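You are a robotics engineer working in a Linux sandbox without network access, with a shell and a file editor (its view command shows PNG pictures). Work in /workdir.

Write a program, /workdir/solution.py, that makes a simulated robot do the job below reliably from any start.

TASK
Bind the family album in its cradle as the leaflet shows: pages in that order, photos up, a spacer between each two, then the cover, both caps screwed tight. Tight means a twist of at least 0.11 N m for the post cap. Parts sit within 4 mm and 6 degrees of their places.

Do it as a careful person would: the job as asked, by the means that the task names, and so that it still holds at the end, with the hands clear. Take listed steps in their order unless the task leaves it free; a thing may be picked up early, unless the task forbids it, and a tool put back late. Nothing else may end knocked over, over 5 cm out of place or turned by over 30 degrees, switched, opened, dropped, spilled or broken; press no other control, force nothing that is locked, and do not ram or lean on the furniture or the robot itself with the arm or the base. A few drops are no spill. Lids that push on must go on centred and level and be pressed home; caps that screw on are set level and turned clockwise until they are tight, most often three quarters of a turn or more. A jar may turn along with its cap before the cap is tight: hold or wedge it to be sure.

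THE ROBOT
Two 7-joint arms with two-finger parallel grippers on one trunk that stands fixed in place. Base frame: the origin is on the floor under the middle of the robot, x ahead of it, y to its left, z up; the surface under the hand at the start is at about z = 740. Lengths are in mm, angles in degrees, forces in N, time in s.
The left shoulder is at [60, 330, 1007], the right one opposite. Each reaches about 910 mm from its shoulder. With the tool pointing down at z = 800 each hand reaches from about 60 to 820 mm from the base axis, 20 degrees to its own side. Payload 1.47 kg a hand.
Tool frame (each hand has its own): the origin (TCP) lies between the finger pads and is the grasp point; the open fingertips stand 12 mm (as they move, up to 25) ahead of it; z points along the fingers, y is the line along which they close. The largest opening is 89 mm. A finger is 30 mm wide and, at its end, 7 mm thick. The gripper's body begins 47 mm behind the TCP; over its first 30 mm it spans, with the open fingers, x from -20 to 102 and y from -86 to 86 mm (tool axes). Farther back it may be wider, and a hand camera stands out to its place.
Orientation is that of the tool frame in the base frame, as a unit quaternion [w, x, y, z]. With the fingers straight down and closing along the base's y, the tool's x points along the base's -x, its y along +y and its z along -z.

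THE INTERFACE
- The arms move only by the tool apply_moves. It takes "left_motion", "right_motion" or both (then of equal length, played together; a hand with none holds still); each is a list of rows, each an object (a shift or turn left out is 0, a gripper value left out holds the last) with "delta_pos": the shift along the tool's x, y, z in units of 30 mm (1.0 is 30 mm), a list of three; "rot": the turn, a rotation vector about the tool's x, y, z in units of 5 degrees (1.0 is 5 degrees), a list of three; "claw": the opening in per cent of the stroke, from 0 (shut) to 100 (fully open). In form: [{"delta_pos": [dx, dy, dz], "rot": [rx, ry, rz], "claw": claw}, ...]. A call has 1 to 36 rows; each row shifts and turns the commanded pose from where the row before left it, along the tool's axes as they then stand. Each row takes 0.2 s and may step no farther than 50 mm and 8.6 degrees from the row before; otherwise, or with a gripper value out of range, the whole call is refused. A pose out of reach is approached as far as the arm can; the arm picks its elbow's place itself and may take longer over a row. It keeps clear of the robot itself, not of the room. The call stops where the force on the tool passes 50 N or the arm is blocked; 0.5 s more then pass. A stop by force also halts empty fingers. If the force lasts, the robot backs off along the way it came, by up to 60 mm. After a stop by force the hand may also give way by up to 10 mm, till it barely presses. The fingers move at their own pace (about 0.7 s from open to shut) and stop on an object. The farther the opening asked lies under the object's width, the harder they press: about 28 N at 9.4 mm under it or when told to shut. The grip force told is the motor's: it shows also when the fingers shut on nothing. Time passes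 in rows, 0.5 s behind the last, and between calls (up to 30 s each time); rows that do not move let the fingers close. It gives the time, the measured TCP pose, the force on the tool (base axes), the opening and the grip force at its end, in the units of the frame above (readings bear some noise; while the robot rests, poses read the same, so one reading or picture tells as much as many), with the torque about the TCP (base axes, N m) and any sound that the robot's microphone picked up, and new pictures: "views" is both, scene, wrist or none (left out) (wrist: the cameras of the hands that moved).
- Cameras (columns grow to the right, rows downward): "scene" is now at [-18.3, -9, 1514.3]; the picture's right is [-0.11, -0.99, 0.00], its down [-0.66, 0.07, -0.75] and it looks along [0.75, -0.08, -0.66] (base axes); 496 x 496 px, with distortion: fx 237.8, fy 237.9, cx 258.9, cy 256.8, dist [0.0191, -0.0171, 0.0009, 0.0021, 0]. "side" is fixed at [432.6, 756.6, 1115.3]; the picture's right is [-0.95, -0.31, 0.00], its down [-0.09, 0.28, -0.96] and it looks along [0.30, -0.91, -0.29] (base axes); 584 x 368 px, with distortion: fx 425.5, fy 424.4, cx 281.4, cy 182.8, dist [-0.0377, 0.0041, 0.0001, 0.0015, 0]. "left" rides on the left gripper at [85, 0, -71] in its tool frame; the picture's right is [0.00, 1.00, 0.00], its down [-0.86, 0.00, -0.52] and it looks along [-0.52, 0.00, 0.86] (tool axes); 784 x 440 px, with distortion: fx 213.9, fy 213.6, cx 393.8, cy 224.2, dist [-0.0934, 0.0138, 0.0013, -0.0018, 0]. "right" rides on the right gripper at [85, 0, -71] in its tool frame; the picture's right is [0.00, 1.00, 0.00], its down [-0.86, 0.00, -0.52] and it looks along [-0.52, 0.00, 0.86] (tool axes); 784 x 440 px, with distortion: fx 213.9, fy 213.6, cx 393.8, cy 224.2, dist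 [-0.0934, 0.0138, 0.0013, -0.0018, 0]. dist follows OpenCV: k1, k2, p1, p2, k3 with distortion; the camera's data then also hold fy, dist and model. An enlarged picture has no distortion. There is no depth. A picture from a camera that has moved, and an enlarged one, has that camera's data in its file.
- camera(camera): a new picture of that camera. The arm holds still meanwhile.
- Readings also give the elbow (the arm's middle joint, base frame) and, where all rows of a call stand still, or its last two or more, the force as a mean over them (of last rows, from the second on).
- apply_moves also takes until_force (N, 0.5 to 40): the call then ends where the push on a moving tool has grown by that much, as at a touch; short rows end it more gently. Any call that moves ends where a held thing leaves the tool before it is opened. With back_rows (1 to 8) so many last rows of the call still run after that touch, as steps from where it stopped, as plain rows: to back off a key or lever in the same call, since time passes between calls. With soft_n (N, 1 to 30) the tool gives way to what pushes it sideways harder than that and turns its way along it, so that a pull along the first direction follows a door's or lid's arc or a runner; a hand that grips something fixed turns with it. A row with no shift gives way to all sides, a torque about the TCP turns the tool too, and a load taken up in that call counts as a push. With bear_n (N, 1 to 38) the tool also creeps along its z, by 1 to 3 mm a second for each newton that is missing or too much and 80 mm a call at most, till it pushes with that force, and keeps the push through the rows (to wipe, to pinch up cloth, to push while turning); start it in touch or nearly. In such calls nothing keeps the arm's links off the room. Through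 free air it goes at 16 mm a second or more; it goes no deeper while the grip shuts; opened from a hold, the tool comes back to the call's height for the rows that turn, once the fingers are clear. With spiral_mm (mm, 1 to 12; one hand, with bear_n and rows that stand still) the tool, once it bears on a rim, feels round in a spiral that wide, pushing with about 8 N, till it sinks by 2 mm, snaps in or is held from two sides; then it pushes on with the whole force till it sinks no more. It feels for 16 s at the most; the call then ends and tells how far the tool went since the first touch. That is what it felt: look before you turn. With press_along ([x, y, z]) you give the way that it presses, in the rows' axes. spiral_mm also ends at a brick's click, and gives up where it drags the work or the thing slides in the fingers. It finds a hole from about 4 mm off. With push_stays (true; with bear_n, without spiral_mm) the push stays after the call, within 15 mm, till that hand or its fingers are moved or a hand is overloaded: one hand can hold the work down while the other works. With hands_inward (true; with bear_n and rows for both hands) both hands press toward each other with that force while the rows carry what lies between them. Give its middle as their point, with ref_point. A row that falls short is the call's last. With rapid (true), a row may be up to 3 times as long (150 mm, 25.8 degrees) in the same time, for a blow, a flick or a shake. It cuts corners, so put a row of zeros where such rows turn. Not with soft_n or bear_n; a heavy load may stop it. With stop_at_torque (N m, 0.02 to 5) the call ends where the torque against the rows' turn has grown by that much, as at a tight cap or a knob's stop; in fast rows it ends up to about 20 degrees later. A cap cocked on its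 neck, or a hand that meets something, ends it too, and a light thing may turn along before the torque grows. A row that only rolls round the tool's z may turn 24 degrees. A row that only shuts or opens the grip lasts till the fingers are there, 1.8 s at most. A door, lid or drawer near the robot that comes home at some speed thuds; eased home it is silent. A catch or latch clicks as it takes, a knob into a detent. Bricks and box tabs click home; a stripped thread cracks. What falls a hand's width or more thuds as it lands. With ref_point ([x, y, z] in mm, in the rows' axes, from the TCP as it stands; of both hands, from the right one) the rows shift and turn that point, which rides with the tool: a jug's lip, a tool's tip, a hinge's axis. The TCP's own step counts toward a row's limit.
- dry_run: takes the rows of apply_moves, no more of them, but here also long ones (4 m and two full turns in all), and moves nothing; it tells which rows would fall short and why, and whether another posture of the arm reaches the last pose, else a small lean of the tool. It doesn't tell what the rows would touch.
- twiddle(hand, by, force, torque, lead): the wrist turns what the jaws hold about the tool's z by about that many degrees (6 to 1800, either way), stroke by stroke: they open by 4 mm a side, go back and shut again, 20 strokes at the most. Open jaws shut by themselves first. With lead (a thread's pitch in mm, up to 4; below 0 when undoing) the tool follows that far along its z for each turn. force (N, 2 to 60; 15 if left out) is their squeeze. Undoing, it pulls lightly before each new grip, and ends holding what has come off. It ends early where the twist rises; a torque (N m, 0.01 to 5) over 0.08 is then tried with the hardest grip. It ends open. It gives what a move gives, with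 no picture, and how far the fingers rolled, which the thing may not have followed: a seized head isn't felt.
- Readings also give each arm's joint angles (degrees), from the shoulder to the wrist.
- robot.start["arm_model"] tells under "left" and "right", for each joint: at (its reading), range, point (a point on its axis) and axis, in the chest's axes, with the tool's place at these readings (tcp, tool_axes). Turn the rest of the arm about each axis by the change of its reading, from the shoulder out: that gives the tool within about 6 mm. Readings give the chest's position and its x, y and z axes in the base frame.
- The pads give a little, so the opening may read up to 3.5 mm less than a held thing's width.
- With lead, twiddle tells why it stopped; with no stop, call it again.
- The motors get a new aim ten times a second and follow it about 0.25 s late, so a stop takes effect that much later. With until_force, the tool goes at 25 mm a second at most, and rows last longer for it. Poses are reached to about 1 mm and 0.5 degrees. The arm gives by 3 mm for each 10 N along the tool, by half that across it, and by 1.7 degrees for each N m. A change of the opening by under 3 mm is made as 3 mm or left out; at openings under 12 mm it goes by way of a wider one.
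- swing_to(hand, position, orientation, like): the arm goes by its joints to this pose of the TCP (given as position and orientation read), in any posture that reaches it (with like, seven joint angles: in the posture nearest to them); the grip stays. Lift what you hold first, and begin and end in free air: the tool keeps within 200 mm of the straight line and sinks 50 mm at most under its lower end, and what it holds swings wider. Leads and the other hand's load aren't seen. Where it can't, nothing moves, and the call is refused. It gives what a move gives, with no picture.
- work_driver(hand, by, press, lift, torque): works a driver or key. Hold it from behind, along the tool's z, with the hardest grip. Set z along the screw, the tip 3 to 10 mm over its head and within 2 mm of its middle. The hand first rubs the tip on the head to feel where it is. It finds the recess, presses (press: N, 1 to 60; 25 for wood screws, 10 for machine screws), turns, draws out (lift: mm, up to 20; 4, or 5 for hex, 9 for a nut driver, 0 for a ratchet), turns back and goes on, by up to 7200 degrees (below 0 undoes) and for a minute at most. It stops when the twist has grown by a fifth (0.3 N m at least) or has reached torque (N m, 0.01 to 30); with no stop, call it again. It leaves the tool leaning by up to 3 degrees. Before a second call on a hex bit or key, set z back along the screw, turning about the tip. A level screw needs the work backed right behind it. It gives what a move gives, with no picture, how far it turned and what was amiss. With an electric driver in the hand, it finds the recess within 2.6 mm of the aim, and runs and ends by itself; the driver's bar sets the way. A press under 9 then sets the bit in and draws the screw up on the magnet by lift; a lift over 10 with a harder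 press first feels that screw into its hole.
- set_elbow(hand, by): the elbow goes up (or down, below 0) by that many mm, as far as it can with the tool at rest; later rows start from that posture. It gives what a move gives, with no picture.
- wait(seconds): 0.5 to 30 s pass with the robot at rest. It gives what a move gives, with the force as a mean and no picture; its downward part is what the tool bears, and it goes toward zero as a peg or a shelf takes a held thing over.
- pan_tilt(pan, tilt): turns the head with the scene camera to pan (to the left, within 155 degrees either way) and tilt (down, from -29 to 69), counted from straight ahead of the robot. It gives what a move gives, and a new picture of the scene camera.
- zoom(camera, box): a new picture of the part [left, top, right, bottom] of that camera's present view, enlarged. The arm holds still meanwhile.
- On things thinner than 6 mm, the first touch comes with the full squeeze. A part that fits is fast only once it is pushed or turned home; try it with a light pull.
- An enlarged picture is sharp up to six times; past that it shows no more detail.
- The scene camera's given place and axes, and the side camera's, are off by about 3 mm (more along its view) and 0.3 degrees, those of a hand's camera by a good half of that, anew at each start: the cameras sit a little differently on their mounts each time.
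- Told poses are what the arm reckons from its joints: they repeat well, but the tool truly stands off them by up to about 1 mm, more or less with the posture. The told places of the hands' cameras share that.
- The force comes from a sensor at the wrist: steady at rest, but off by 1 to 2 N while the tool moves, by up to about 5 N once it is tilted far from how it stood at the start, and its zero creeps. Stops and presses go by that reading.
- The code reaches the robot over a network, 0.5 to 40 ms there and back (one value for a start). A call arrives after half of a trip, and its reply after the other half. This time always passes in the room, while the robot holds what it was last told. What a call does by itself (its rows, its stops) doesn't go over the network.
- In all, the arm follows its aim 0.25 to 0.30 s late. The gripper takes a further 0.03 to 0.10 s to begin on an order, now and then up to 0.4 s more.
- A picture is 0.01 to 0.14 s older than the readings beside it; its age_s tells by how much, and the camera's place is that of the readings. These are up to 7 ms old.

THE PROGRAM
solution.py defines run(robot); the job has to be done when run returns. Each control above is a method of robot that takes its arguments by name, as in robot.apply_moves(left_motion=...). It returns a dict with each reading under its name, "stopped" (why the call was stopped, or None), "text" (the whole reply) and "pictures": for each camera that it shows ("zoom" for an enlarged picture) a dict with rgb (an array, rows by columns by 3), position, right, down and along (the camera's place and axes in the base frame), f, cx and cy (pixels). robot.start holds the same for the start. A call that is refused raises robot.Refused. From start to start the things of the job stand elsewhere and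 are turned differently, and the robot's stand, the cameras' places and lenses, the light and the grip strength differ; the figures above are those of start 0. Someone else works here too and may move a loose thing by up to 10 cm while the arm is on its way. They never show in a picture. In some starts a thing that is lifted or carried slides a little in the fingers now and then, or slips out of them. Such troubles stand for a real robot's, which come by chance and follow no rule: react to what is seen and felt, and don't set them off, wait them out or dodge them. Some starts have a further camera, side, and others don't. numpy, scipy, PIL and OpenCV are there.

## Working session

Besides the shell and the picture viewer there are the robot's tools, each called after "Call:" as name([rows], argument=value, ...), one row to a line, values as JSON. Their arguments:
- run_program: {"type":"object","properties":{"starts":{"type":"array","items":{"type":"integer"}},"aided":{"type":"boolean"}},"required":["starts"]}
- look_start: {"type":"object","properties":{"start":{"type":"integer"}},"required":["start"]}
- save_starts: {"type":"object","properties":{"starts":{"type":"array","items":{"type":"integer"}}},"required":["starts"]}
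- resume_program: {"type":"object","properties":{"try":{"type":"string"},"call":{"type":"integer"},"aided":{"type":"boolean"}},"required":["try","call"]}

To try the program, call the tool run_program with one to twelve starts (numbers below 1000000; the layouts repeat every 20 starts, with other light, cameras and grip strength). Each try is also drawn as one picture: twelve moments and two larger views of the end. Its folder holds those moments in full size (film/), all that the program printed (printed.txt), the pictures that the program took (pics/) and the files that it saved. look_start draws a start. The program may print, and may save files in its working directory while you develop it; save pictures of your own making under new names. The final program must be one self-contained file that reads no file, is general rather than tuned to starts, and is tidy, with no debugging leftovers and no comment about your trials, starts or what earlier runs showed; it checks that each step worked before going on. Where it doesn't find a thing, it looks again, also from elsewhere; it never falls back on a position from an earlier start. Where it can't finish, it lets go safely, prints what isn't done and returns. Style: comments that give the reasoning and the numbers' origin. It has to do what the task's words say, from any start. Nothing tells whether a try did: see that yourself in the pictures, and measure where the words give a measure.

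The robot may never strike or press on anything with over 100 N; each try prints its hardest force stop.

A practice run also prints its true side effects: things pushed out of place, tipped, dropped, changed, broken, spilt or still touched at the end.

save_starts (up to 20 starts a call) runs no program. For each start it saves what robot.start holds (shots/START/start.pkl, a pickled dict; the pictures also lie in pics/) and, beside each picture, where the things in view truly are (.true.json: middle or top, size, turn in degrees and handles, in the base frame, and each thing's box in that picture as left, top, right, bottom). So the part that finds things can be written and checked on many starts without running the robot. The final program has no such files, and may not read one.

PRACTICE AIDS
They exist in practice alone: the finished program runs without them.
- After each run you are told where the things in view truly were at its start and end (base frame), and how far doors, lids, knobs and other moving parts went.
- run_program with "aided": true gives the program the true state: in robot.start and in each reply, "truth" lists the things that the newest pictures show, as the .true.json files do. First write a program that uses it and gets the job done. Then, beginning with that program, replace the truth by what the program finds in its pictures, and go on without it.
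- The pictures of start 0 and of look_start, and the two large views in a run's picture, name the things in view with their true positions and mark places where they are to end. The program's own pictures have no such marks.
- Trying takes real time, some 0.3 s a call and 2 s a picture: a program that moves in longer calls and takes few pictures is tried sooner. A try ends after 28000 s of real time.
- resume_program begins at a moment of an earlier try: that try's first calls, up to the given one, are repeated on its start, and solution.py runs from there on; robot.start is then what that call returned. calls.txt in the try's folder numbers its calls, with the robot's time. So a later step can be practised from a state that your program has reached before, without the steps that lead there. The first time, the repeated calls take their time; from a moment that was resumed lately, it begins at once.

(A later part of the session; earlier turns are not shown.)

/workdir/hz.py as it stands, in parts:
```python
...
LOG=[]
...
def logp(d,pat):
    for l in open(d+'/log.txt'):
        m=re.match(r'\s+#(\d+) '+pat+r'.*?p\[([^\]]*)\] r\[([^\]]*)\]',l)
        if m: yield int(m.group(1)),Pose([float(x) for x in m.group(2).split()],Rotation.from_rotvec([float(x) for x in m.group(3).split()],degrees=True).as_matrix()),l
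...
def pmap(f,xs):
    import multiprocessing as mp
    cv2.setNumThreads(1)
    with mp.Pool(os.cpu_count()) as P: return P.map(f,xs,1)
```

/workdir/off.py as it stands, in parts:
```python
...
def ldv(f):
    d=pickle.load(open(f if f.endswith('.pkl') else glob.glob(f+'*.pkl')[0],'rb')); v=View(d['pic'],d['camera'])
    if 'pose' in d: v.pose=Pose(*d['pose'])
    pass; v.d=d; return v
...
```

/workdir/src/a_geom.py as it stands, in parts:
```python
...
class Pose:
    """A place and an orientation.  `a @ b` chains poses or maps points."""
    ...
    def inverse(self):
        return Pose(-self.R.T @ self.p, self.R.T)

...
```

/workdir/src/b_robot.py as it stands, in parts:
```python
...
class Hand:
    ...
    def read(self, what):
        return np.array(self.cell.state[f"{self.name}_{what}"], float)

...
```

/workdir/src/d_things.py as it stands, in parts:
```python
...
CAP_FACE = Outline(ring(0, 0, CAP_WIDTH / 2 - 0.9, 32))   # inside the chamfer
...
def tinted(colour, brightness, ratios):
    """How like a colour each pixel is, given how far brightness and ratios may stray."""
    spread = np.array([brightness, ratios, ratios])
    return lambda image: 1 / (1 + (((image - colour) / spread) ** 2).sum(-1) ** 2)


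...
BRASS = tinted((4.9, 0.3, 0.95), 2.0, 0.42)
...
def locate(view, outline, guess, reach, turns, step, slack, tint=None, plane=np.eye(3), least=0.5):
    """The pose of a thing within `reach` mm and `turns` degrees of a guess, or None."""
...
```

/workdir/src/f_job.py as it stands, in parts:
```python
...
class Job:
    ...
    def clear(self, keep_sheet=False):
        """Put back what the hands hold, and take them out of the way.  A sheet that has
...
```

View /workdir/v/a.jpg

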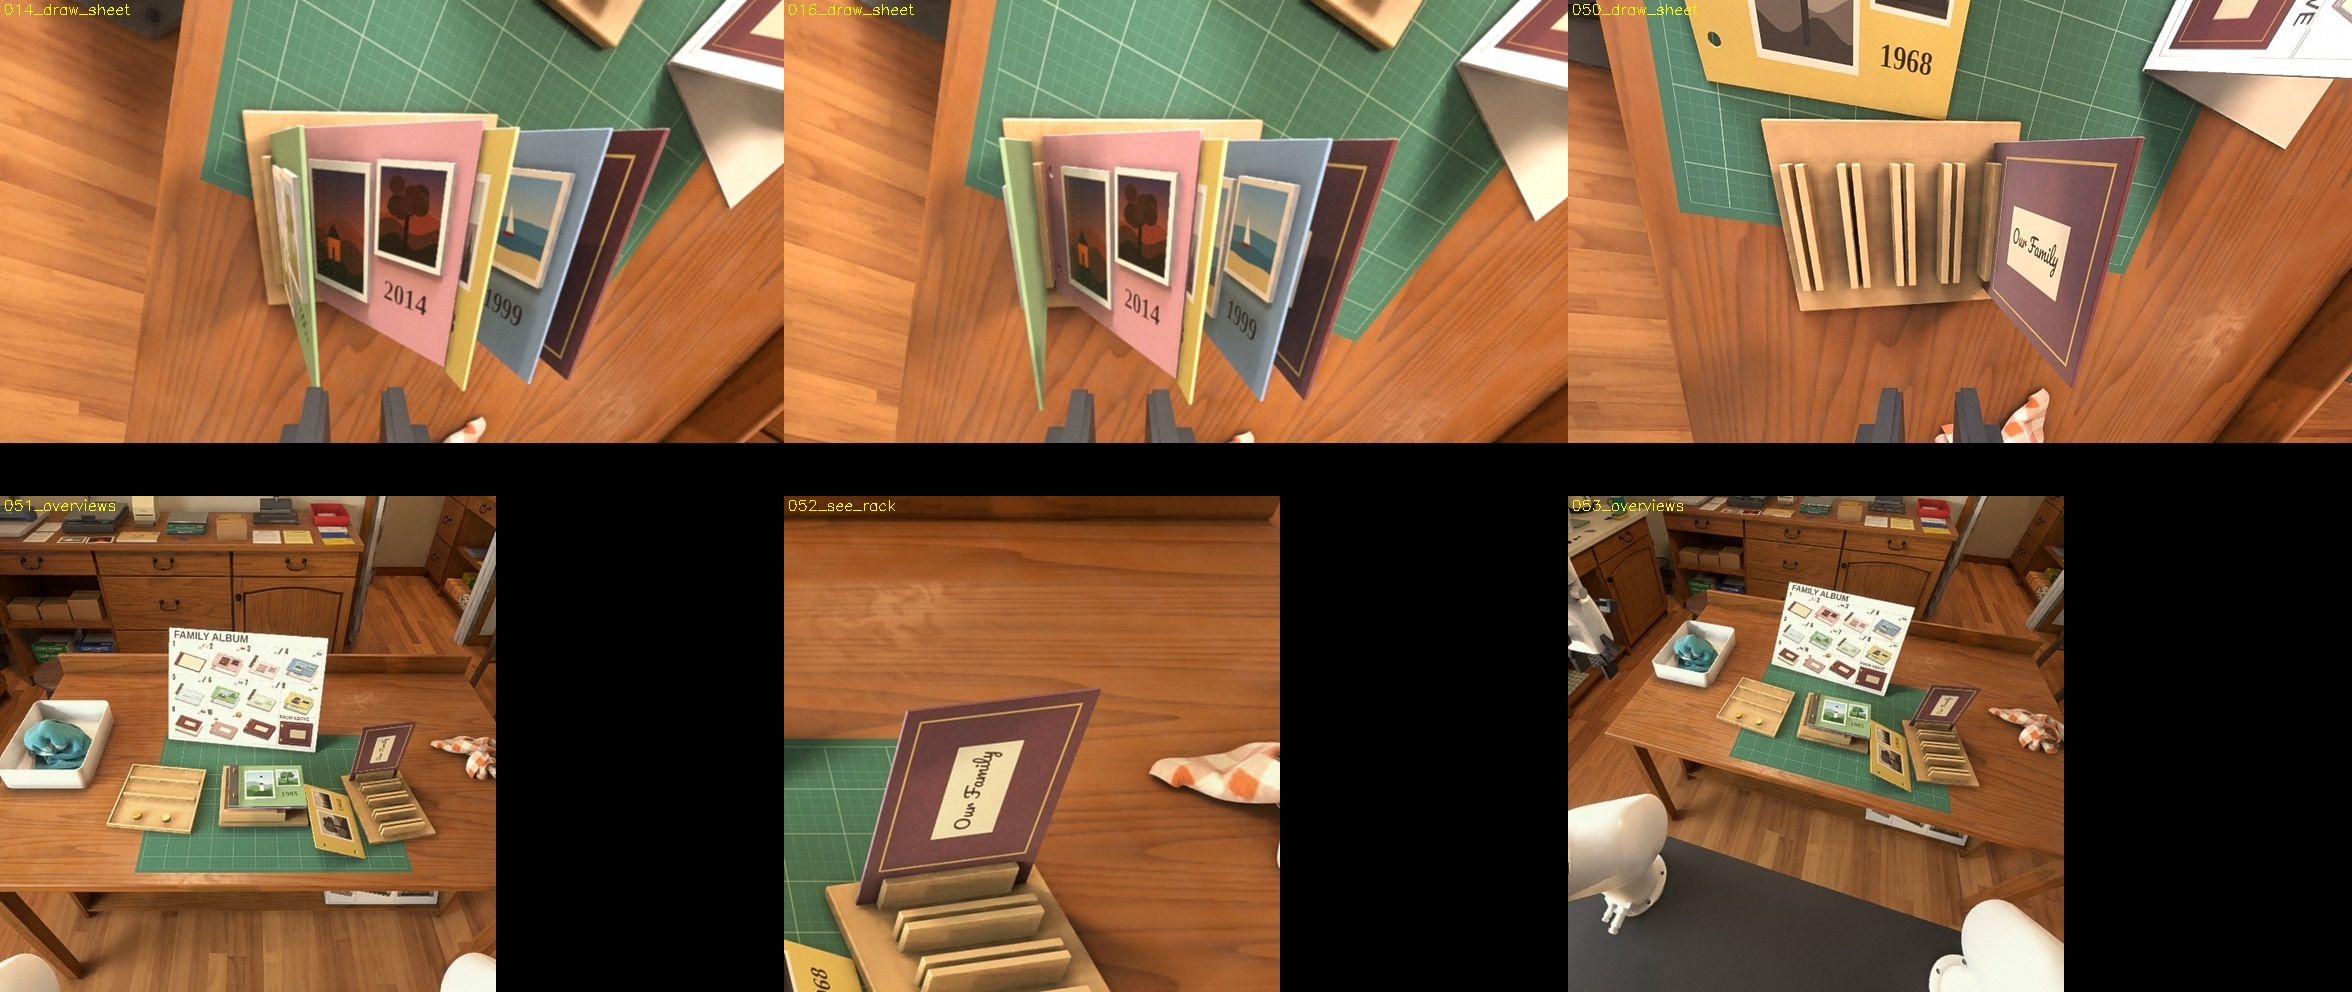

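```bash
cd /workdir && grep -E "square_up|nudge:1117|TROUBLE" runs/045_start217/log.txt | sed 's/ q\[[^]]*\]//' | cut -c1-200; cat > t25.py <<'E'
exec(open('hz.py').read())
RUNS=sorted(glob.glob('runs/037*')+glob.glob('runs/045*'))
GL=tinted((5.4,0.05,0.45),0.6,0.3)
def both(im): return np.maximum(BRASS(im),GL(im))
def one(d):
    out=[]; last=None
    for n,p,l in logp(d,'locate: see_held_cap'):
        v=ldv(d+'/%03d'%n); m=re.search(r'moved p\[([^\]]*)\]',l); g=p@Pose(-np.array([float(x) for x in m.group(1).split()]))
        r=[]
        for t in (BRASS,both,None):
            LOG.clear(); f=locate(v,CAP_FACE,g,(6,1.5),0,0.7,(0,1,2,0,0,0),t,g.R[:,::-1],0.0)
            r.append((LOG[0][1],LOG[0][2],(g.inverse()@LOG[0][3]).p[2]))
        out.append((d[5:]+'#%d'%n,np.array(r)))
    return out
A=sum(pmap(one,RUNS),[])
for n,r in A:
    if r[:,0].min()<.8 or np.ptp(r[:,2])>.3: print(n,r.ravel())
print(len(A),np.array([r for _,r in A]).min(0))
E
python t25.py
```

```text
288 t439 r view_album:898<square_up:1123 p[629.2, 62.6, 914.2] F[-1.4, -1.6, 0.7] T[0.17, -0.13, 0.04] w88.7 g0   
   #65 locate: square_up 0.78 1.00 p[660.13 148.27 790.  ] r[ 0.   0.  -0.1] moved p[ 1.97 -5.12  0.  ] r[ 0.   0.  -1.6]
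   #65 square_up: p[-1.68 -9.94 25.  ] r[0.  0.  1.6]
290 t442 r nudge:1114<square_up:1133 p[659.5, -53.5, 857.9] F[-0.4, 0.6, 0.2] T[-0.08, -0.06, -0.01] w70.0 g0   
291 t444 r nudge:1115<square_up:1133 p[659.5, -53.9, 812.9] F[-0.7, 0.1, 0.3] T[-0.01, -0.09, -0.01] w70.0 g0   
292 t447 r nudge:1117<square_up:1133 p[659.6, -35.5, 813.3] F[-1.1, -1.6, 0.7] T[0.02, -0.05, 0.07] w70.0 g0   
293 t448 r nudge:1118<square_up:1133 p[659.6, -53.8, 857.9] F[-0.3, 0.2, 0.4] T[-0.02, -0.04, 0.0] w70.0 g0   
295 t452 r view_album:898<square_up:1123 p[629.9, 62.0, 913.8] F[-1.4, -1.8, 1.2] T[0.18, -0.11, 0.05] w88.7 g0   
   #66 locate: square_up 0.79 1.00 p[659.61 149.14 790.  ] r[ 0.   0.  -0.1] moved p[ -0.37 -12.81   0.  ] r[ 0.   0.  -0.5]
   #66 square_up: p[ 0.39 -2.19 25.  ] r[0.  0.  0.5]
297 t454 r nudge:1114<square_up:1133 p[659.6, -45.3, 859.3] F[-0.7, 0.5, 0.5] T[-0.07, -0.09, -0.01] w70.0 g0   
298 t456 r nudge:1115<square_up:1133 p[659.1, -45.3, 812.8] F[-0.3, 0.2, 0.1] T[-0.02, -0.03, 0.0] w70.0 g0   
299 t458 r nudge:1117<square_up:1133 p[659.4, -35.2, 813.4] F[-0.6, -0.7, 0.7] T[-0.05, -0.08, 0.01] w70.0 g1   
300 t460 r nudge:1118<square_up:1133 p[659.0, -45.2, 858.0] F[-0.6, 0.0, 0.3] T[0.0, -0.08, -0.01] w70.0 g0   
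302 t463 r view_album:898<square_up:1123 p[630.3, 71.2, 913.9] F[-1.5, -0.9, 0.8] T[0.08, -0.13, 0.0] w88.7 g0   
   #67 locate: square_up 0.81 1.00 p[660.04 148.35 790.  ] r[ 0.   0.  -0.1] moved p[ -0.45 -13.34   0.  ] r[ 0.   0.  -0.2]
   #67 square_up: p[ 0.45 -1.66 25.  ] r[0.  0.  0.2]
304 t466 r nudge:1114<square_up:1133 p[660.0, -45.6, 858.2] F[-0.4, 0.1, 0.4] T[-0.02, -0.04, -0.01] w70.0 g0   
305 t468 r nudge:1115<square_up:1133 p[659.0, -45.6, 812.6] F[-0.6, 0.6, 0.4] T[-0.08, -0.06, -0.01] w70.0 g0   
306 t470 r nudge:1117<square_up:1133 p[659.7, -35.3, 813.4] F[-0.4, -0.4, 0.4] T[-0.03, -0.04, 0.03] w70.0 g0   
307 t471 r nudge:1118<square_up:1133 p[659.2, -45.7, 858.3] F[-0.7, 0.2, 0.7] T[-0.03, -0.09, -0.01] w70.0 g0   
309 t476 r view_album:898<square_up:1123 p[631.3, 70.6, 912.7] F[-1.3, -1.1, 0.7] T[0.1, -0.12, 0.02] w88.7 g0   
   #68 locate: square_up 0.76 1.00 p[659.97 148.51 790.  ] r[ 0.   0.  -0.1] moved p[ -0.44 -13.43   0.  ] r[ 0.   0.  -0.2]
   #68 square_up: p[ 0.44 -1.56 25.  ] r[0.  0.  0.2]
311 t479 r nudge:1114<square_up:1133 p[660.0, -45.1, 858.1] F[-0.2, 0.2, 0.6] T[-0.01, -0.02, -0.01] w70.0 g0   
312 t481 r nudge:1115<square_up:1133 p[660.3, -45.1, 812.5] F[-0.3, 0.1, 0.5] T[-0.01, -0.02, 0.0] w70.0 g0   
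313 t484 r nudge:1117<square_up:1133 p[659.6, -35.3, 813.1] F[0.4, -1.0, 0.4] T[-0.02, -0.03, -0.06] w70.0 g0   
314 t485 r nudge:1118<square_up:1133 p[659.4, -45.2, 857.5] F[-0.1, 0.1, 0.3] T[-0.02, 0.01, 0.0] w70.0 g0   
   #68 attempt: TROUBLE squaring the album in its cradle the album does not go home in its cradle
320 t499 r view_album:898<square_up:1123 p[632.2, 70.4, 923.3] F[-1.3, -1.0, 1.0] T[0.08, -0.09, 0.01] w88.7 g0   
   #69 locate: square_up 0.78 1.00 p[660.02 148.36 790.  ] r[ 0.  0. -0.] moved p[ -0.17 -14.14   0.  ] r[ 0.  0. -0.]
   #69 square_up: p[ 0.17 -0.86 25.  ] r[0. 0. 0.]
485 t806 r view_album:898<square_up:1123 p[629.8, 75.0, 913.5] F[-1.2, -0.6, 1.3] T[0.04, -0.08, 0.0] w88.7 g0   
   #84 locate: square_up 0.76 1.00 p[659.46 148.86 790.  ] r[ 0.  0. -0.] moved p[ -0.46 -15.31   0.  ] r[0.  0.  0.3]
   #84 square_up: p[ 0.46  0.31 25.  ] r[ 0.   0.  -0.3]
037_start201#69 [ 0.47  0.66 -0.67  0.87  1.   -0.3   0.91  1.   -0.3 ]
037_start201#70 [ 0.36  0.56 -2.66  0.87  1.    0.21  0.92  1.    0.2 ]
037_start201#76 [0.73 1.   1.   0.79 1.   1.01 0.94 1.   1.01]
037_start201#77 [ 0.47  0.97 -0.07  0.88  1.    0.23  0.92  1.    0.24]
037_start201#85 [ 0.6   1.   -0.36  0.87  1.   -0.18  0.94  1.   -0.18]
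037_start201#92 [0.52 1.   0.2  0.89 1.   0.44 0.92 1.   0.44]
037_start201#98 [0.76 1.   0.63 0.8  1.   0.65 0.94 1.   0.65]
037_start201#99 [ 0.69  1.   -0.33  0.83  1.   -0.27  0.95  1.   -0.27]
037_start201#106 [ 0.55  1.   -0.12  0.88  1.    0.01  0.93  1.    0.01]
037_start201#112 [0.78 1.   0.68 0.81 1.   0.7  0.94 1.   0.7 ]
037_start201#113 [ 0.5   1.   -0.08  0.89  1.    0.18  0.92  1.    0.18]
037_start201#121 [ 0.69  1.   -0.52  0.83  1.   -0.39  0.94  1.   -0.4 ]
037_start207#75 [ 0.53  0.97 -0.3   0.53  0.97 -0.3   0.67  0.97 -0.3 ]
045_start201#70 [ 0.46  0.88 -0.26  0.87  1.    0.08  0.92  1.    0.07]
045_start201#71 [ 0.37  0.56 -2.86  0.86  1.   -0.03  0.91  1.   -0.03]
045_start201#78 [0.41 0.84 0.1  0.87 1.   0.45 0.9  1.   0.45]
045_start201#79 [ 0.38  0.69 -0.18  0.89  1.    0.4   0.92  1.    0.4 ]
045_start201#85 [0.79 1.   1.11 0.82 1.   1.11 0.94 1.   1.11]
045_start201#86 [ 0.49  1.   -0.48  0.87  1.   -0.28  0.91  1.   -0.28]
045_start201#94 [ 0.48  1.   -0.53  0.88  1.   -0.24  0.93  1.   -0.24]
045_start201#101 [0.8  1.   0.33 0.83 1.   0.33 0.94 1.   0.32]
045_start201#102 [0.47 0.94 0.18 0.87 1.   0.45 0.91 1.   0.47]
045_start201#103 [ 0.42  0.97 -0.7   0.89  1.   -0.41  0.91  1.   -0.41]
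045_start201#104 [ 0.4   0.81 -0.1   0.86  1.    0.25  0.91  1.    0.26]
045_start201#105 [0.35 0.75 0.42 0.88 1.   0.8  0.91 1.   0.8 ]
045_start201#112 [ 0.4   0.75 -0.44  0.87  1.   -0.11  0.91  1.   -0.1 ]
045_start201#119 [ 0.37  0.56 -2.71  0.88  1.   -0.03  0.91  1.   -0.02]
045_start201#126 [ 0.39  0.53 -1.95  0.89  1.   -0.12  0.92  1.   -0.12]
136 [[ 0.35  0.53 -3.45]
 [ 0.53  0.97 -3.45]
 [ 0.67  0.97 -3.45]]
```

```bash
cd /workdir && wc -l src/*.py && cat src/a_geom.py src/b_robot.py
```

```text
    98 src/a_geom.py
   264 src/b_robot.py
   121 src/c_see.py
   155 src/d_things.py
    30 src/dev.py
    96 src/e_holds.py
   514 src/e_job.py
   514 src/e_job_old.py
   408 src/f_job.py
   360 src/g_small.py
    11 src/res.py
     1 src/tab.py
    37 src/x0.py
    81 src/x1.py
    43 src/x2.py
    13 src/x3.py
    14 src/x4.py
    34 src/x5.py
    12 src/x6.py
     9 src/x7.py
    12 src/x8.py
    21 src/x9.py
  2848 total
"""Bind the family album: four pages with spacers between them, the cover, two caps.

The right hand lifts each sheet out of the rack from above and passes it to the left
hand, which lays it over the posts from the robot's side (the rack leaves no room for
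a level right hand).  The right hand's camera lines holes and posts up meanwhile.
The left hand sets the spacers and the caps under its own camera.

Lengths are in mm and angles in degrees, in the base frame unless said otherwise.
"""
import copy
import itertools
from contextlib import suppress

import cv2
import numpy as np
from scipy.optimize import linear_sum_assignment
from scipy.spatial.transform import Rotation

X, Y, Z = np.eye(3)


class Trouble(Exception):
    """A step did not work."""


class Refusal(Trouble):
    """The robot would not do a call, and nothing moved."""


# ---------------------------------------------------------------- geometry

def unit(v):
    return v / np.linalg.norm(v, axis=-1, keepdims=True)


def turn(axis, degrees):
    return Rotation.from_rotvec(unit(np.asarray(axis, float)) * np.radians(degrees)).as_matrix()


def heading(v):
    return np.degrees(np.arctan2(v[1], v[0]))


def level(degrees):
    """The level unit vector with this heading."""
    return turn(Z, degrees) @ X


def axes(x, z):
    return np.column_stack([x, np.cross(z, x), z])


class Pose:
    """A place and an orientation.  `a @ b` chains poses or maps points."""

    def __init__(self, p, R=np.eye(3)):
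        self.p, self.R = np.array(p, float), np.array(R, float)

    def __matmul__(self, other):
        if isinstance(other, Pose):
            return Pose(self.p + self.R @ other.p, self.R @ other.R)
        return np.asarray(other, float) @ self.R.T + self.p

    def inverse(self):
        return Pose(-self.R.T @ self.p, self.R.T)

    def shifted(self, by):
        return Pose(self.p + by, self.R)

    def at_height(self, z):
        return Pose([self.p[0], self.p[1], z], self.R)

    def backed(self, by):
        """Moved back along its own z."""
        return self.shifted(-by * self.R[:, 2])

    def turned(self, axis, degrees, about=None):
        about = self.p if about is None else about
        R = turn(axis, degrees)
        return Pose(about + R @ (self.p - about), R @ self.R)

    def twist_to(self, other):
        """The rotation vector (degrees, own axes) that leads to the other orientation."""
        return Rotation.from_matrix(self.R.T @ other.R).as_rotvec(degrees=True)

    def toward(self, other, share):
        R = Rotation.from_rotvec(self.twist_to(other) * share, degrees=True).as_matrix()
        return Pose(self.p + (other.p - self.p) * share, self.R @ R)

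    def gap(self, other):
        return np.linalg.norm(other.p - self.p), np.linalg.norm(self.twist_to(other))


def downward(camera_heading, lean=0):
    """Fingers down, the camera on the given side, the tips swung that way by `lean`."""
    x = level(camera_heading)
    return turn(np.cross(x, Z), lean) @ axes(x, -Z)


# ---------------------------------------------------------------- the robot

# Link lengths, read off robot.start["arm_model"] with all joints at zero: (along, across).
UPPER_ARM, FOREARM, WRIST = (293.0, 52.5), (342.5, 77.5), (247.0, 76.0)
FULL_STRETCH = 645   # shoulder to wrist; the straight arm spans 648.8
EASY_STRETCH = 628   # up to here the elbow is bent enough to follow rows well
STROKE = 89.0        # the largest opening
TIP = 24.0           # nearly shut fingertips stand this far ahead of the TCP
ROW_TIME = 0.2
LENS = np.array([85.0, 0, -71])   # a hand's camera in the tool frame; it looks 31 degrees inward


class Hand:
    """One arm with its gripper.  Rows are relative, so it keeps the commanded pose."""

    def __init__(self, cell, name):
        self.cell, self.name = cell, name
        self.side = 1 if name == "right" else -1
        model = cell.state["arm_model"][name]
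        self.low, self.high = np.array(model["range"]).T
        self.shoulder = np.array(cell.state["chest position"]) + model["point"][0]
        self.aim = self.pose
        self.mount_error = np.zeros(3)   # of its camera, in the tool's axes
        self.load = None                 # the pose of what it holds, in the tool frame
        self.way_back = []               # the poses passed since that was taken

    def read(self, what):
        return np.array(self.cell.state[f"{self.name}_{what}"], float)

    @property
    def pose(self):
        w, x, y, z = self.read("orientation")
        return Pose(self.read("position"), Rotation.from_quat([x, y, z, w]).as_matrix())

    @property
    def width(self):
        return float(self.read("width"))

    @property
    def holds(self):
        return self.load is not None and self.width > 1

    def stretch(self, pose):
        """The least distance from shoulder to wrist with which a pose can be held."""
        d = pose.backed(WRIST[0]).p - self.shoulder
        along = d @ pose.R[:, 2]
        return np.hypot(along, np.sqrt(d @ d - along ** 2) - WRIST[1])

    def least_lean(self, *pose_makers, least=0):
        """The least lean with which all these poses (functions of it) are in easy reach."""
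        leans = range(least, 37, 2)
        stretch = [max(self.stretch(make(lean)) for make in pose_makers) for lean in leans]
        return leans[np.argmin(np.maximum(stretch, EASY_STRETCH))]

    def azimuth(self, point):
        return heading(point - self.shoulder)

    def postures(self, pose):
        """All joint sets that reach a pose, with elbow and wrist places.

        The last joint fixes the wrist.  The forearm then has to be square to the sixth
        axis and at a known angle to the line from the shoulder, which leaves two ways.
        """
        def dot(a, b):
            return (a * b).sum(-1, keepdims=True)

        def angle(a, b, about):
            return np.arctan2(dot(np.cross(a, b), about), dot(a, b))

        x, y, z = pose.R.T
        q7 = np.radians(np.arange(-174, 175, 1.0))[:, None]
        c, s = np.cos(q7 * self.side), np.sin(q7 * self.side)
        x6, y6 = s * y - c * x, -s * x - c * y
        wrist = pose.p - WRIST[0] * z + WRIST[1] * x6
        span = np.linalg.norm(wrist - self.shoulder, axis=1, keepdims=True)
        line = (wrist - self.shoulder) / span
        upper, fore = np.hypot(*UPPER_ARM), np.hypot(*FOREARM)
        found = []
        with np.errstate(invalid="ignore"):
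            cone = (np.arccos((fore ** 2 + span ** 2 - upper ** 2) / (2 * fore * span))
                    + np.arctan2(FOREARM[1], FOREARM[0]))
            a, b = dot(line, z), dot(line, x6)
            for way, flip in itertools.product((1, -1), repeat=2):
                q6 = -np.arctan2(b, a) - way * np.arccos(np.cos(cone) / np.hypot(a, b))
                z5 = np.cos(q6) * z - np.sin(q6) * x6
                x4 = np.cos(cone) * unit(z5 - dot(z5, line) * line) - np.sin(cone) * line
                y4 = np.cross(z5, x4)
                elbow = wrist - FOREARM[0] * z5 + FOREARM[1] * x4
                up = unit(elbow - self.shoulder)
                z3 = (UPPER_ARM[0] * up - UPPER_ARM[1] * np.cross(y4, up)) / upper
                q1 = np.arctan2(flip * z3[:, 1:2], flip * z3[:, :1])
                y2 = np.hstack([-np.sin(q1), np.cos(q1), 0 * q1])
                q = np.degrees(np.hstack([
                    self.side * q1, flip * np.arccos(z3[:, 2:]), self.side * angle(y2, y4, z3),
                    angle(z3, z5, y4) % (2 * np.pi), self.side * angle(y4, y6, z5),
                    (q6 + np.pi) % (2 * np.pi) - np.pi, q7]))
                found.append(np.hstack([q, elbow])[((q > self.low) & (q < self.high)).all(1)])
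        found = np.vstack(found)
        return found[:, :7], found[:, 7:]

    def swing_once(self, pose):
        """Go by the joints, into the plainest posture: elbow up, joints off their ends."""
        q, elbow = self.postures(pose)
        if not len(q):
            raise Trouble(f"the {self.name} hand cannot reach {pose.p.round()}")
        room = np.minimum(q - self.low, self.high - q).min(1)
        # A sixth joint below zero would hang the wrist under a level tool.
        merit = np.minimum(room, 45) + elbow[:, 2] / 5 - np.abs(q[:, 2]) / 4 - 200 * (q[:, 5] < 10)
        x, y, z, w = Rotation.from_matrix(pose.R).as_quat()
        reply = self.cell.call("swing_to", hand=self.name, position=pose.p.tolist(),
                               orientation=[w, x, y, z], like=q[np.argmax(merit)].tolist())
        self.arrive(pose, reply["stopped"])

    def swing(self, pose):
        """A swing that would stray too far is refused: then untwist the arm and come nearer."""
        for _ in range(3):
            with suppress(Refusal):
                return self.swing_once(pose)
            with suppress(Trouble):
                self.swing_once(self.aim)
            way = (pose.p - self.aim.p) * [1, 1, 0]
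            self.move(self.aim.shifted(way * 90 / max(np.linalg.norm(way), 90)))
        self.swing_once(pose)

    def move(self, *poses, speed=200, spin=40, width=None, **stops):
        """Go straight through the poses (mm/s, degrees/s).  With a stop condition,
        tell whether it was met; any other stop is trouble."""
        rows, last = [], self.aim
        for goal in poses:
            far, round_ = last.gap(goal)
            count = max(1, int(np.ceil(max(far / speed, round_ / spin) / ROW_TIME - 0.01)))
            start = last
            for i in range(count):
                # The robot takes rows to a tenth of a mm and degree; the rest goes into the next.
                step = start.toward(goal, (i + 1) / count)
                shift, twist = (last.inverse() @ step.p).round(1), last.twist_to(step).round(1)
                last = last @ Pose(shift, Rotation.from_rotvec(twist, degrees=True).as_matrix())
                row = {"delta_pos": (shift / 30).tolist(), "rot": (twist / 5).tolist()}
                if width is not None:
                    row["claw"] = min(100, 100 * width / STROKE)
                rows.append((row, last))
        for first in range(0, len(rows), 36):
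            part = rows[first:first + 36]
            motion = {f"{self.name}_motion": [row for row, _ in part]}
            stopped = self.cell.call("apply_moves", **motion, **stops)["stopped"]
            if stopped and stops and "asked" in stopped:
                self.aim = self.pose
                return True
            self.arrive(part[-1][1], stopped)
        return False

    def arrive(self, goal, stopped):
        far, round_ = self.pose.gap(goal)
        if stopped or far > 6 or round_ > 3:
            self.aim = self.pose
            raise Trouble(f"the {self.name} hand did not get to {goal.p.round()}: "
                          f"{stopped or f'{far:.0f} mm and {round_:.0f} degrees short'}")
        self.aim = goal

    def grip(self, width):
        self.move(self.aim, width=width)

    def carry(self, *poses, **pace):
        self.move(*poses, **pace)
        self.way_back += poses

    def put_back(self):
        """Go back the way it came, and feel for the end."""
        place, *way = self.way_back
        self.rise(way[-1].p[2] if way else 0)
        self.move(*way[::-1], speed=100, spin=30)
        self.move(place, until_force=3)
        self.load = None

    def rise(self, z):
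        """Go up to a height, and in toward the shoulder where the reach asks for it."""
        goal = self.aim.at_height(max(z, self.aim.p[2]))
        for _ in range(30):
            if self.stretch(goal) > EASY_STRETCH:
                goal = goal.shifted(-10 * level(self.azimuth(goal.p)))
        try:
            self.move(goal)
        except Trouble:
            # Close to the trunk the arm may stop a little short, which is high enough.
            if self.pose.p[2] < z - 50:
                raise


def tones(rgb):
    """Brightness and two colour ratios, as logarithms: contrasts then hold in any light."""
    r, g, b = np.moveaxis(np.log(rgb.astype(np.float32) + 16), -1, 0)
    return np.dstack([(r + g + b) / 3, r - g, g - b])


class View:
    """A picture with its camera's geometry."""

    def __init__(self, picture, camera):
        self.rgb, self.camera = picture["rgb"], camera
        self.tones = tones(self.rgb)
        self.pose = Pose(picture["position"],
                         np.column_stack([picture[k] for k in ("right", "down", "along")]))
        self.f = np.array([picture["f"], picture.get("fy", picture["f"])])
        self.centre = np.array([picture["cx"], picture["cy"]])
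        self.dist = picture.get("dist")

    def project(self, points):
        q = (np.asarray(points, float) - self.pose.p) @ self.pose.R
        xy = q[..., :2] / np.maximum(q[..., 2:], 1)
        if self.dist is not None:
            # Only used to aim a zoom, so the radial terms are enough.
            r2 = np.minimum((xy ** 2).sum(-1, keepdims=True), 5)
            xy = xy * (1 + self.dist[0] * r2 + self.dist[1] * r2 ** 2)
        return self.centre + self.f * xy

    def scale(self, point):
        """Pixels to the mm at a point."""
        return self.f[0] / max((point - self.pose.p) @ self.pose.R[:, 2], 1)


class Cell:
    """The robot with its latest readings and its cameras."""

    def __init__(self, robot):
        self.robot, self.state = robot, dict(robot.start)
        self.left, self.right = Hand(self, "left"), Hand(self, "right")
        self.hands = {"left": self.left, "right": self.right}
        self.cameras = {name: View(shot, name) for name, shot in robot.start["pictures"].items()}
        self.mounts = {name: hand.pose.inverse() @ self.cameras[name].pose
                       for name, hand in self.hands.items()}

    def call(self, control, **arguments):
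        try:
            reply = getattr(self.robot, control)(**arguments)
        except self.robot.Refused as why:
            raise Refusal(f"{control} was refused: {why}") from None
        self.state.update(reply)
        return reply

    def turn_head(self, point):
        d = point - self.cameras["scene"].pose.p
        tilt = np.degrees(np.arctan2(-d[2], np.hypot(d[0], d[1])))
        reply = self.call("pan_tilt", pan=float(heading(d)), tilt=float(min(tilt, 68)))
        self.cameras["scene"] = View(reply["pictures"]["scene"], "scene")

    def look(self, camera, points, margin):
        """An enlarged picture that holds the points and a margin round them."""
        whole = self.cameras[camera]
        if camera in self.hands:
            whole.pose = self.hands[camera].pose @ self.mounts[camera]
        ring = margin * np.array([level(a) for a in range(0, 360, 45)])
        pixels = whole.project((np.reshape(points, (-1, 1, 3)) + ring).reshape(-1, 3))
        size = np.array(whole.rgb.shape[1::-1])
        low, high = np.clip(pixels.min(0), 0, size), np.clip(pixels.max(0), 0, size)
        half = np.maximum(high - low, size / 6) / 2   # pictures are sharp up to six times
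        middle = np.clip((low + high) / 2, half, size - half)
        box = np.round([*(middle - half), *(middle + half)]).astype(int).tolist()
        view = View(self.call("zoom", camera=camera, box=box)["pictures"]["zoom"], camera)
        if camera in self.hands:
            hand = self.hands[camera]
            view.pose = view.pose.shifted(hand.pose.R @ hand.mount_error)
        return view
```

```bash
cd /workdir && cat src/c_see.py
```

```text
# ---------------------------------------------------------------- outlines in pictures

class Outline:
    """Points on the rim of a flat face (z = 0), their outward directions, and the
    thickness of what lies under the face.  `shade` weighs brightness against colour:
    it is low for things whose glints and lit walls would draw false rims."""

    def __init__(self, *parts, thickness=0.0, shade=1.0):
        self.rim, self.out = (np.vstack(column) for column in zip(*parts))
        self.thickness, self.shade = thickness, shade

    def silhouette(self, view, pose):
        """Where a wall faces the camera, its foot stands out instead of the rim."""
        eye = pose.inverse() @ view.pose.p
        facing = ((eye - self.rim) * self.out).sum(1) > 0
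        return self.rim - self.thickness * np.outer(facing == (eye[2] > 0), Z)


def edge(start, end, count):
    """A straight rim with the inside on its left."""
    start, end = np.array([*start, 0.0]), np.array([*end, 0.0])
    share = (np.arange(count)[:, None] + 0.5) / count
    return start + share * (end - start), np.tile(np.cross(unit(end - start), Z), (count, 1))


def box(x, y, counts):
    corners = [(-x, -y), (x, -y), (x, y), (-x, y), (-x, -y)]
    return [edge(corners[i], corners[i + 1], counts[i % 2]) for i in range(4)]


def ring(x, y, radius, count):
    """A round rim; a radius below zero makes it a hole's."""
    out = np.array([level(a) for a in np.arange(count) * 360 / count])
    return np.array([x, y, 0]) + radius * out, out


def spread(most, step):
    count = np.ceil(most / step)
    return np.arange(-count, count + 1) * step


def scan(view, outline, pose, reach, step, turns=(0,), tint=None, plane=np.eye(3), count=1, apart=20):
    """Try an outline at all shifts and turns within a plane.  Gives the best (score, pose)
    pairs; the score, 0 to 1, is the contrast across the rim where the inside has the tint."""
    scale = view.scale(pose.p)
    image = cv2.GaussianBlur(view.tones, (0, 0), max(0.6, 0.3 * step * scale))
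    likeness = np.ones(image.shape[:2]) if tint is None else tint(image)
    image = np.dstack([image, likeness]).astype(np.float32)
    lens = np.array([[view.f[0], 0, view.centre[0]], [0, view.f[1], view.centre[1]], [0, 0, 1]])
    half = np.ceil(np.ones(2) * reach / step).astype(int)
    first = -step * plane[:, :2] @ half
    weights = np.array([[outline.shade ** 2, 1.0, 1, 0]])

    def seen(point):
        """The picture at this point of the outline, for every shift."""
        grid = np.column_stack([step * plane[:, :2], point + first - view.pose.p])
        return cv2.warpPerspective(image, lens @ view.pose.R.T @ grid, tuple(2 * half + 1),
                                   flags=cv2.INTER_LINEAR | cv2.WARP_INVERSE_MAP,
                                   borderMode=cv2.BORDER_REPLICATE)

    scores = np.zeros((len(turns), *(2 * half[::-1] + 1)), np.float32)
    for score, angle in zip(scores, turns):
        turned = pose.turned(plane[:, 2], angle)
        rim, out = turned @ outline.silhouette(view, turned), outline.out @ turned.R.T
        across = unit(np.cross(rim - view.pose.p, np.cross(turned.R[:, 2], out)))
        across *= np.sign((across * out).sum(1, keepdims=True)) * max(step, 1.5 / scale)
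        for inner, outer in zip(rim - across, rim + across):
            inside = seen(inner)
            contrast = cv2.transform((inside - seen(outer)) ** 2, weights)
            score += inside[..., 3] * contrast / (contrast + 0.04) / len(rim)
    best, found = scores.max(0), []
    rows, columns = np.indices(best.shape)
    for _ in range(count):
        row, column = np.unravel_index(np.argmax(best), best.shape)
        turned = pose.turned(plane[:, 2], turns[np.argmax(scores[:, row, column])])
        found.append((float(best[row, column]),
                      turned.shifted(first + step * plane[:, :2] @ [column, row])))
        best[np.hypot(rows - row, columns - column) * step < apart] = 0
    return found


def refine(view, outline, pose, slack, band, tint=None):
    """Pull an outline onto the edges that lie within `band` mm of it.  `slack` tells how
    far it may go along and about its own axes (mm, degrees; 0 fixes).  Gives the pose
    and the share of the rim that has an edge."""
    image = cv2.GaussianBlur(view.tones, (0, 0), 0.8)
    scale = view.scale(pose.p)
    slack, amount = np.array(slack, float), np.zeros(6)

    def placed(amount):
        x = amount * slack
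        return pose @ Pose(x[:3], Rotation.from_rotvec(x[3:], degrees=True).as_matrix())

    for window in np.geomspace(max(band * scale, 2), 1.5, 8):
        now = placed(amount)
        rim = outline.silhouette(view, now)
        pixels = view.project(now @ rim)
        along, out = (view.project(now @ (rim + 0.1 * way)) - pixels
                      for way in (np.cross(Z, outline.out), outline.out))
        normal = unit(along[:, ::-1] * [1, -1])
        normal *= np.sign((normal * out).sum(1, keepdims=True))
        offsets = np.arange(-2 * window - 3, 2 * window + 3, 0.25)
        line = (pixels[:, None] + offsets[:, None] * normal[:, None]).astype(np.float32)
        profile = cv2.remap(image, line, None, cv2.INTER_CUBIC, borderMode=cv2.BORDER_REPLICATE)
        slope = np.linalg.norm((profile[:, 12:-8] - profile[:, 8:-12]) * [outline.shade, 1, 1], axis=2)
        offsets = offsets[10:-10]
        peak = (slope >= np.roll(slope, 1, 1)) & (slope >= np.roll(slope, -1, 1))
        peak[:, [0, -1]] = False
        # Faint edges count little; so do far ones, and those with another colour inside.
        merit = peak * slope / (slope + 0.03) * np.exp(-0.5 * (offsets / window) ** 2)
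        likeness = 1 if tint is None else 0.2 + 0.8 * tint(profile[:, :-20])
        best = np.argmax(merit * likeness, axis=1)
        miss, weight = offsets[best], (merit * likeness).max(1) ** 2
        moves = np.column_stack([
            ((view.project(placed(amount + 1e-3 * e) @ rim) - pixels) * normal).sum(1) / 1e-3
            for e in np.eye(6)])
        amount += np.linalg.solve(moves.T @ (weight[:, None] * moves) + np.eye(6),
                                  moves.T @ (weight * miss) - amount)
    return placed(amount), float((merit.max(1) > 0.3).mean())
```

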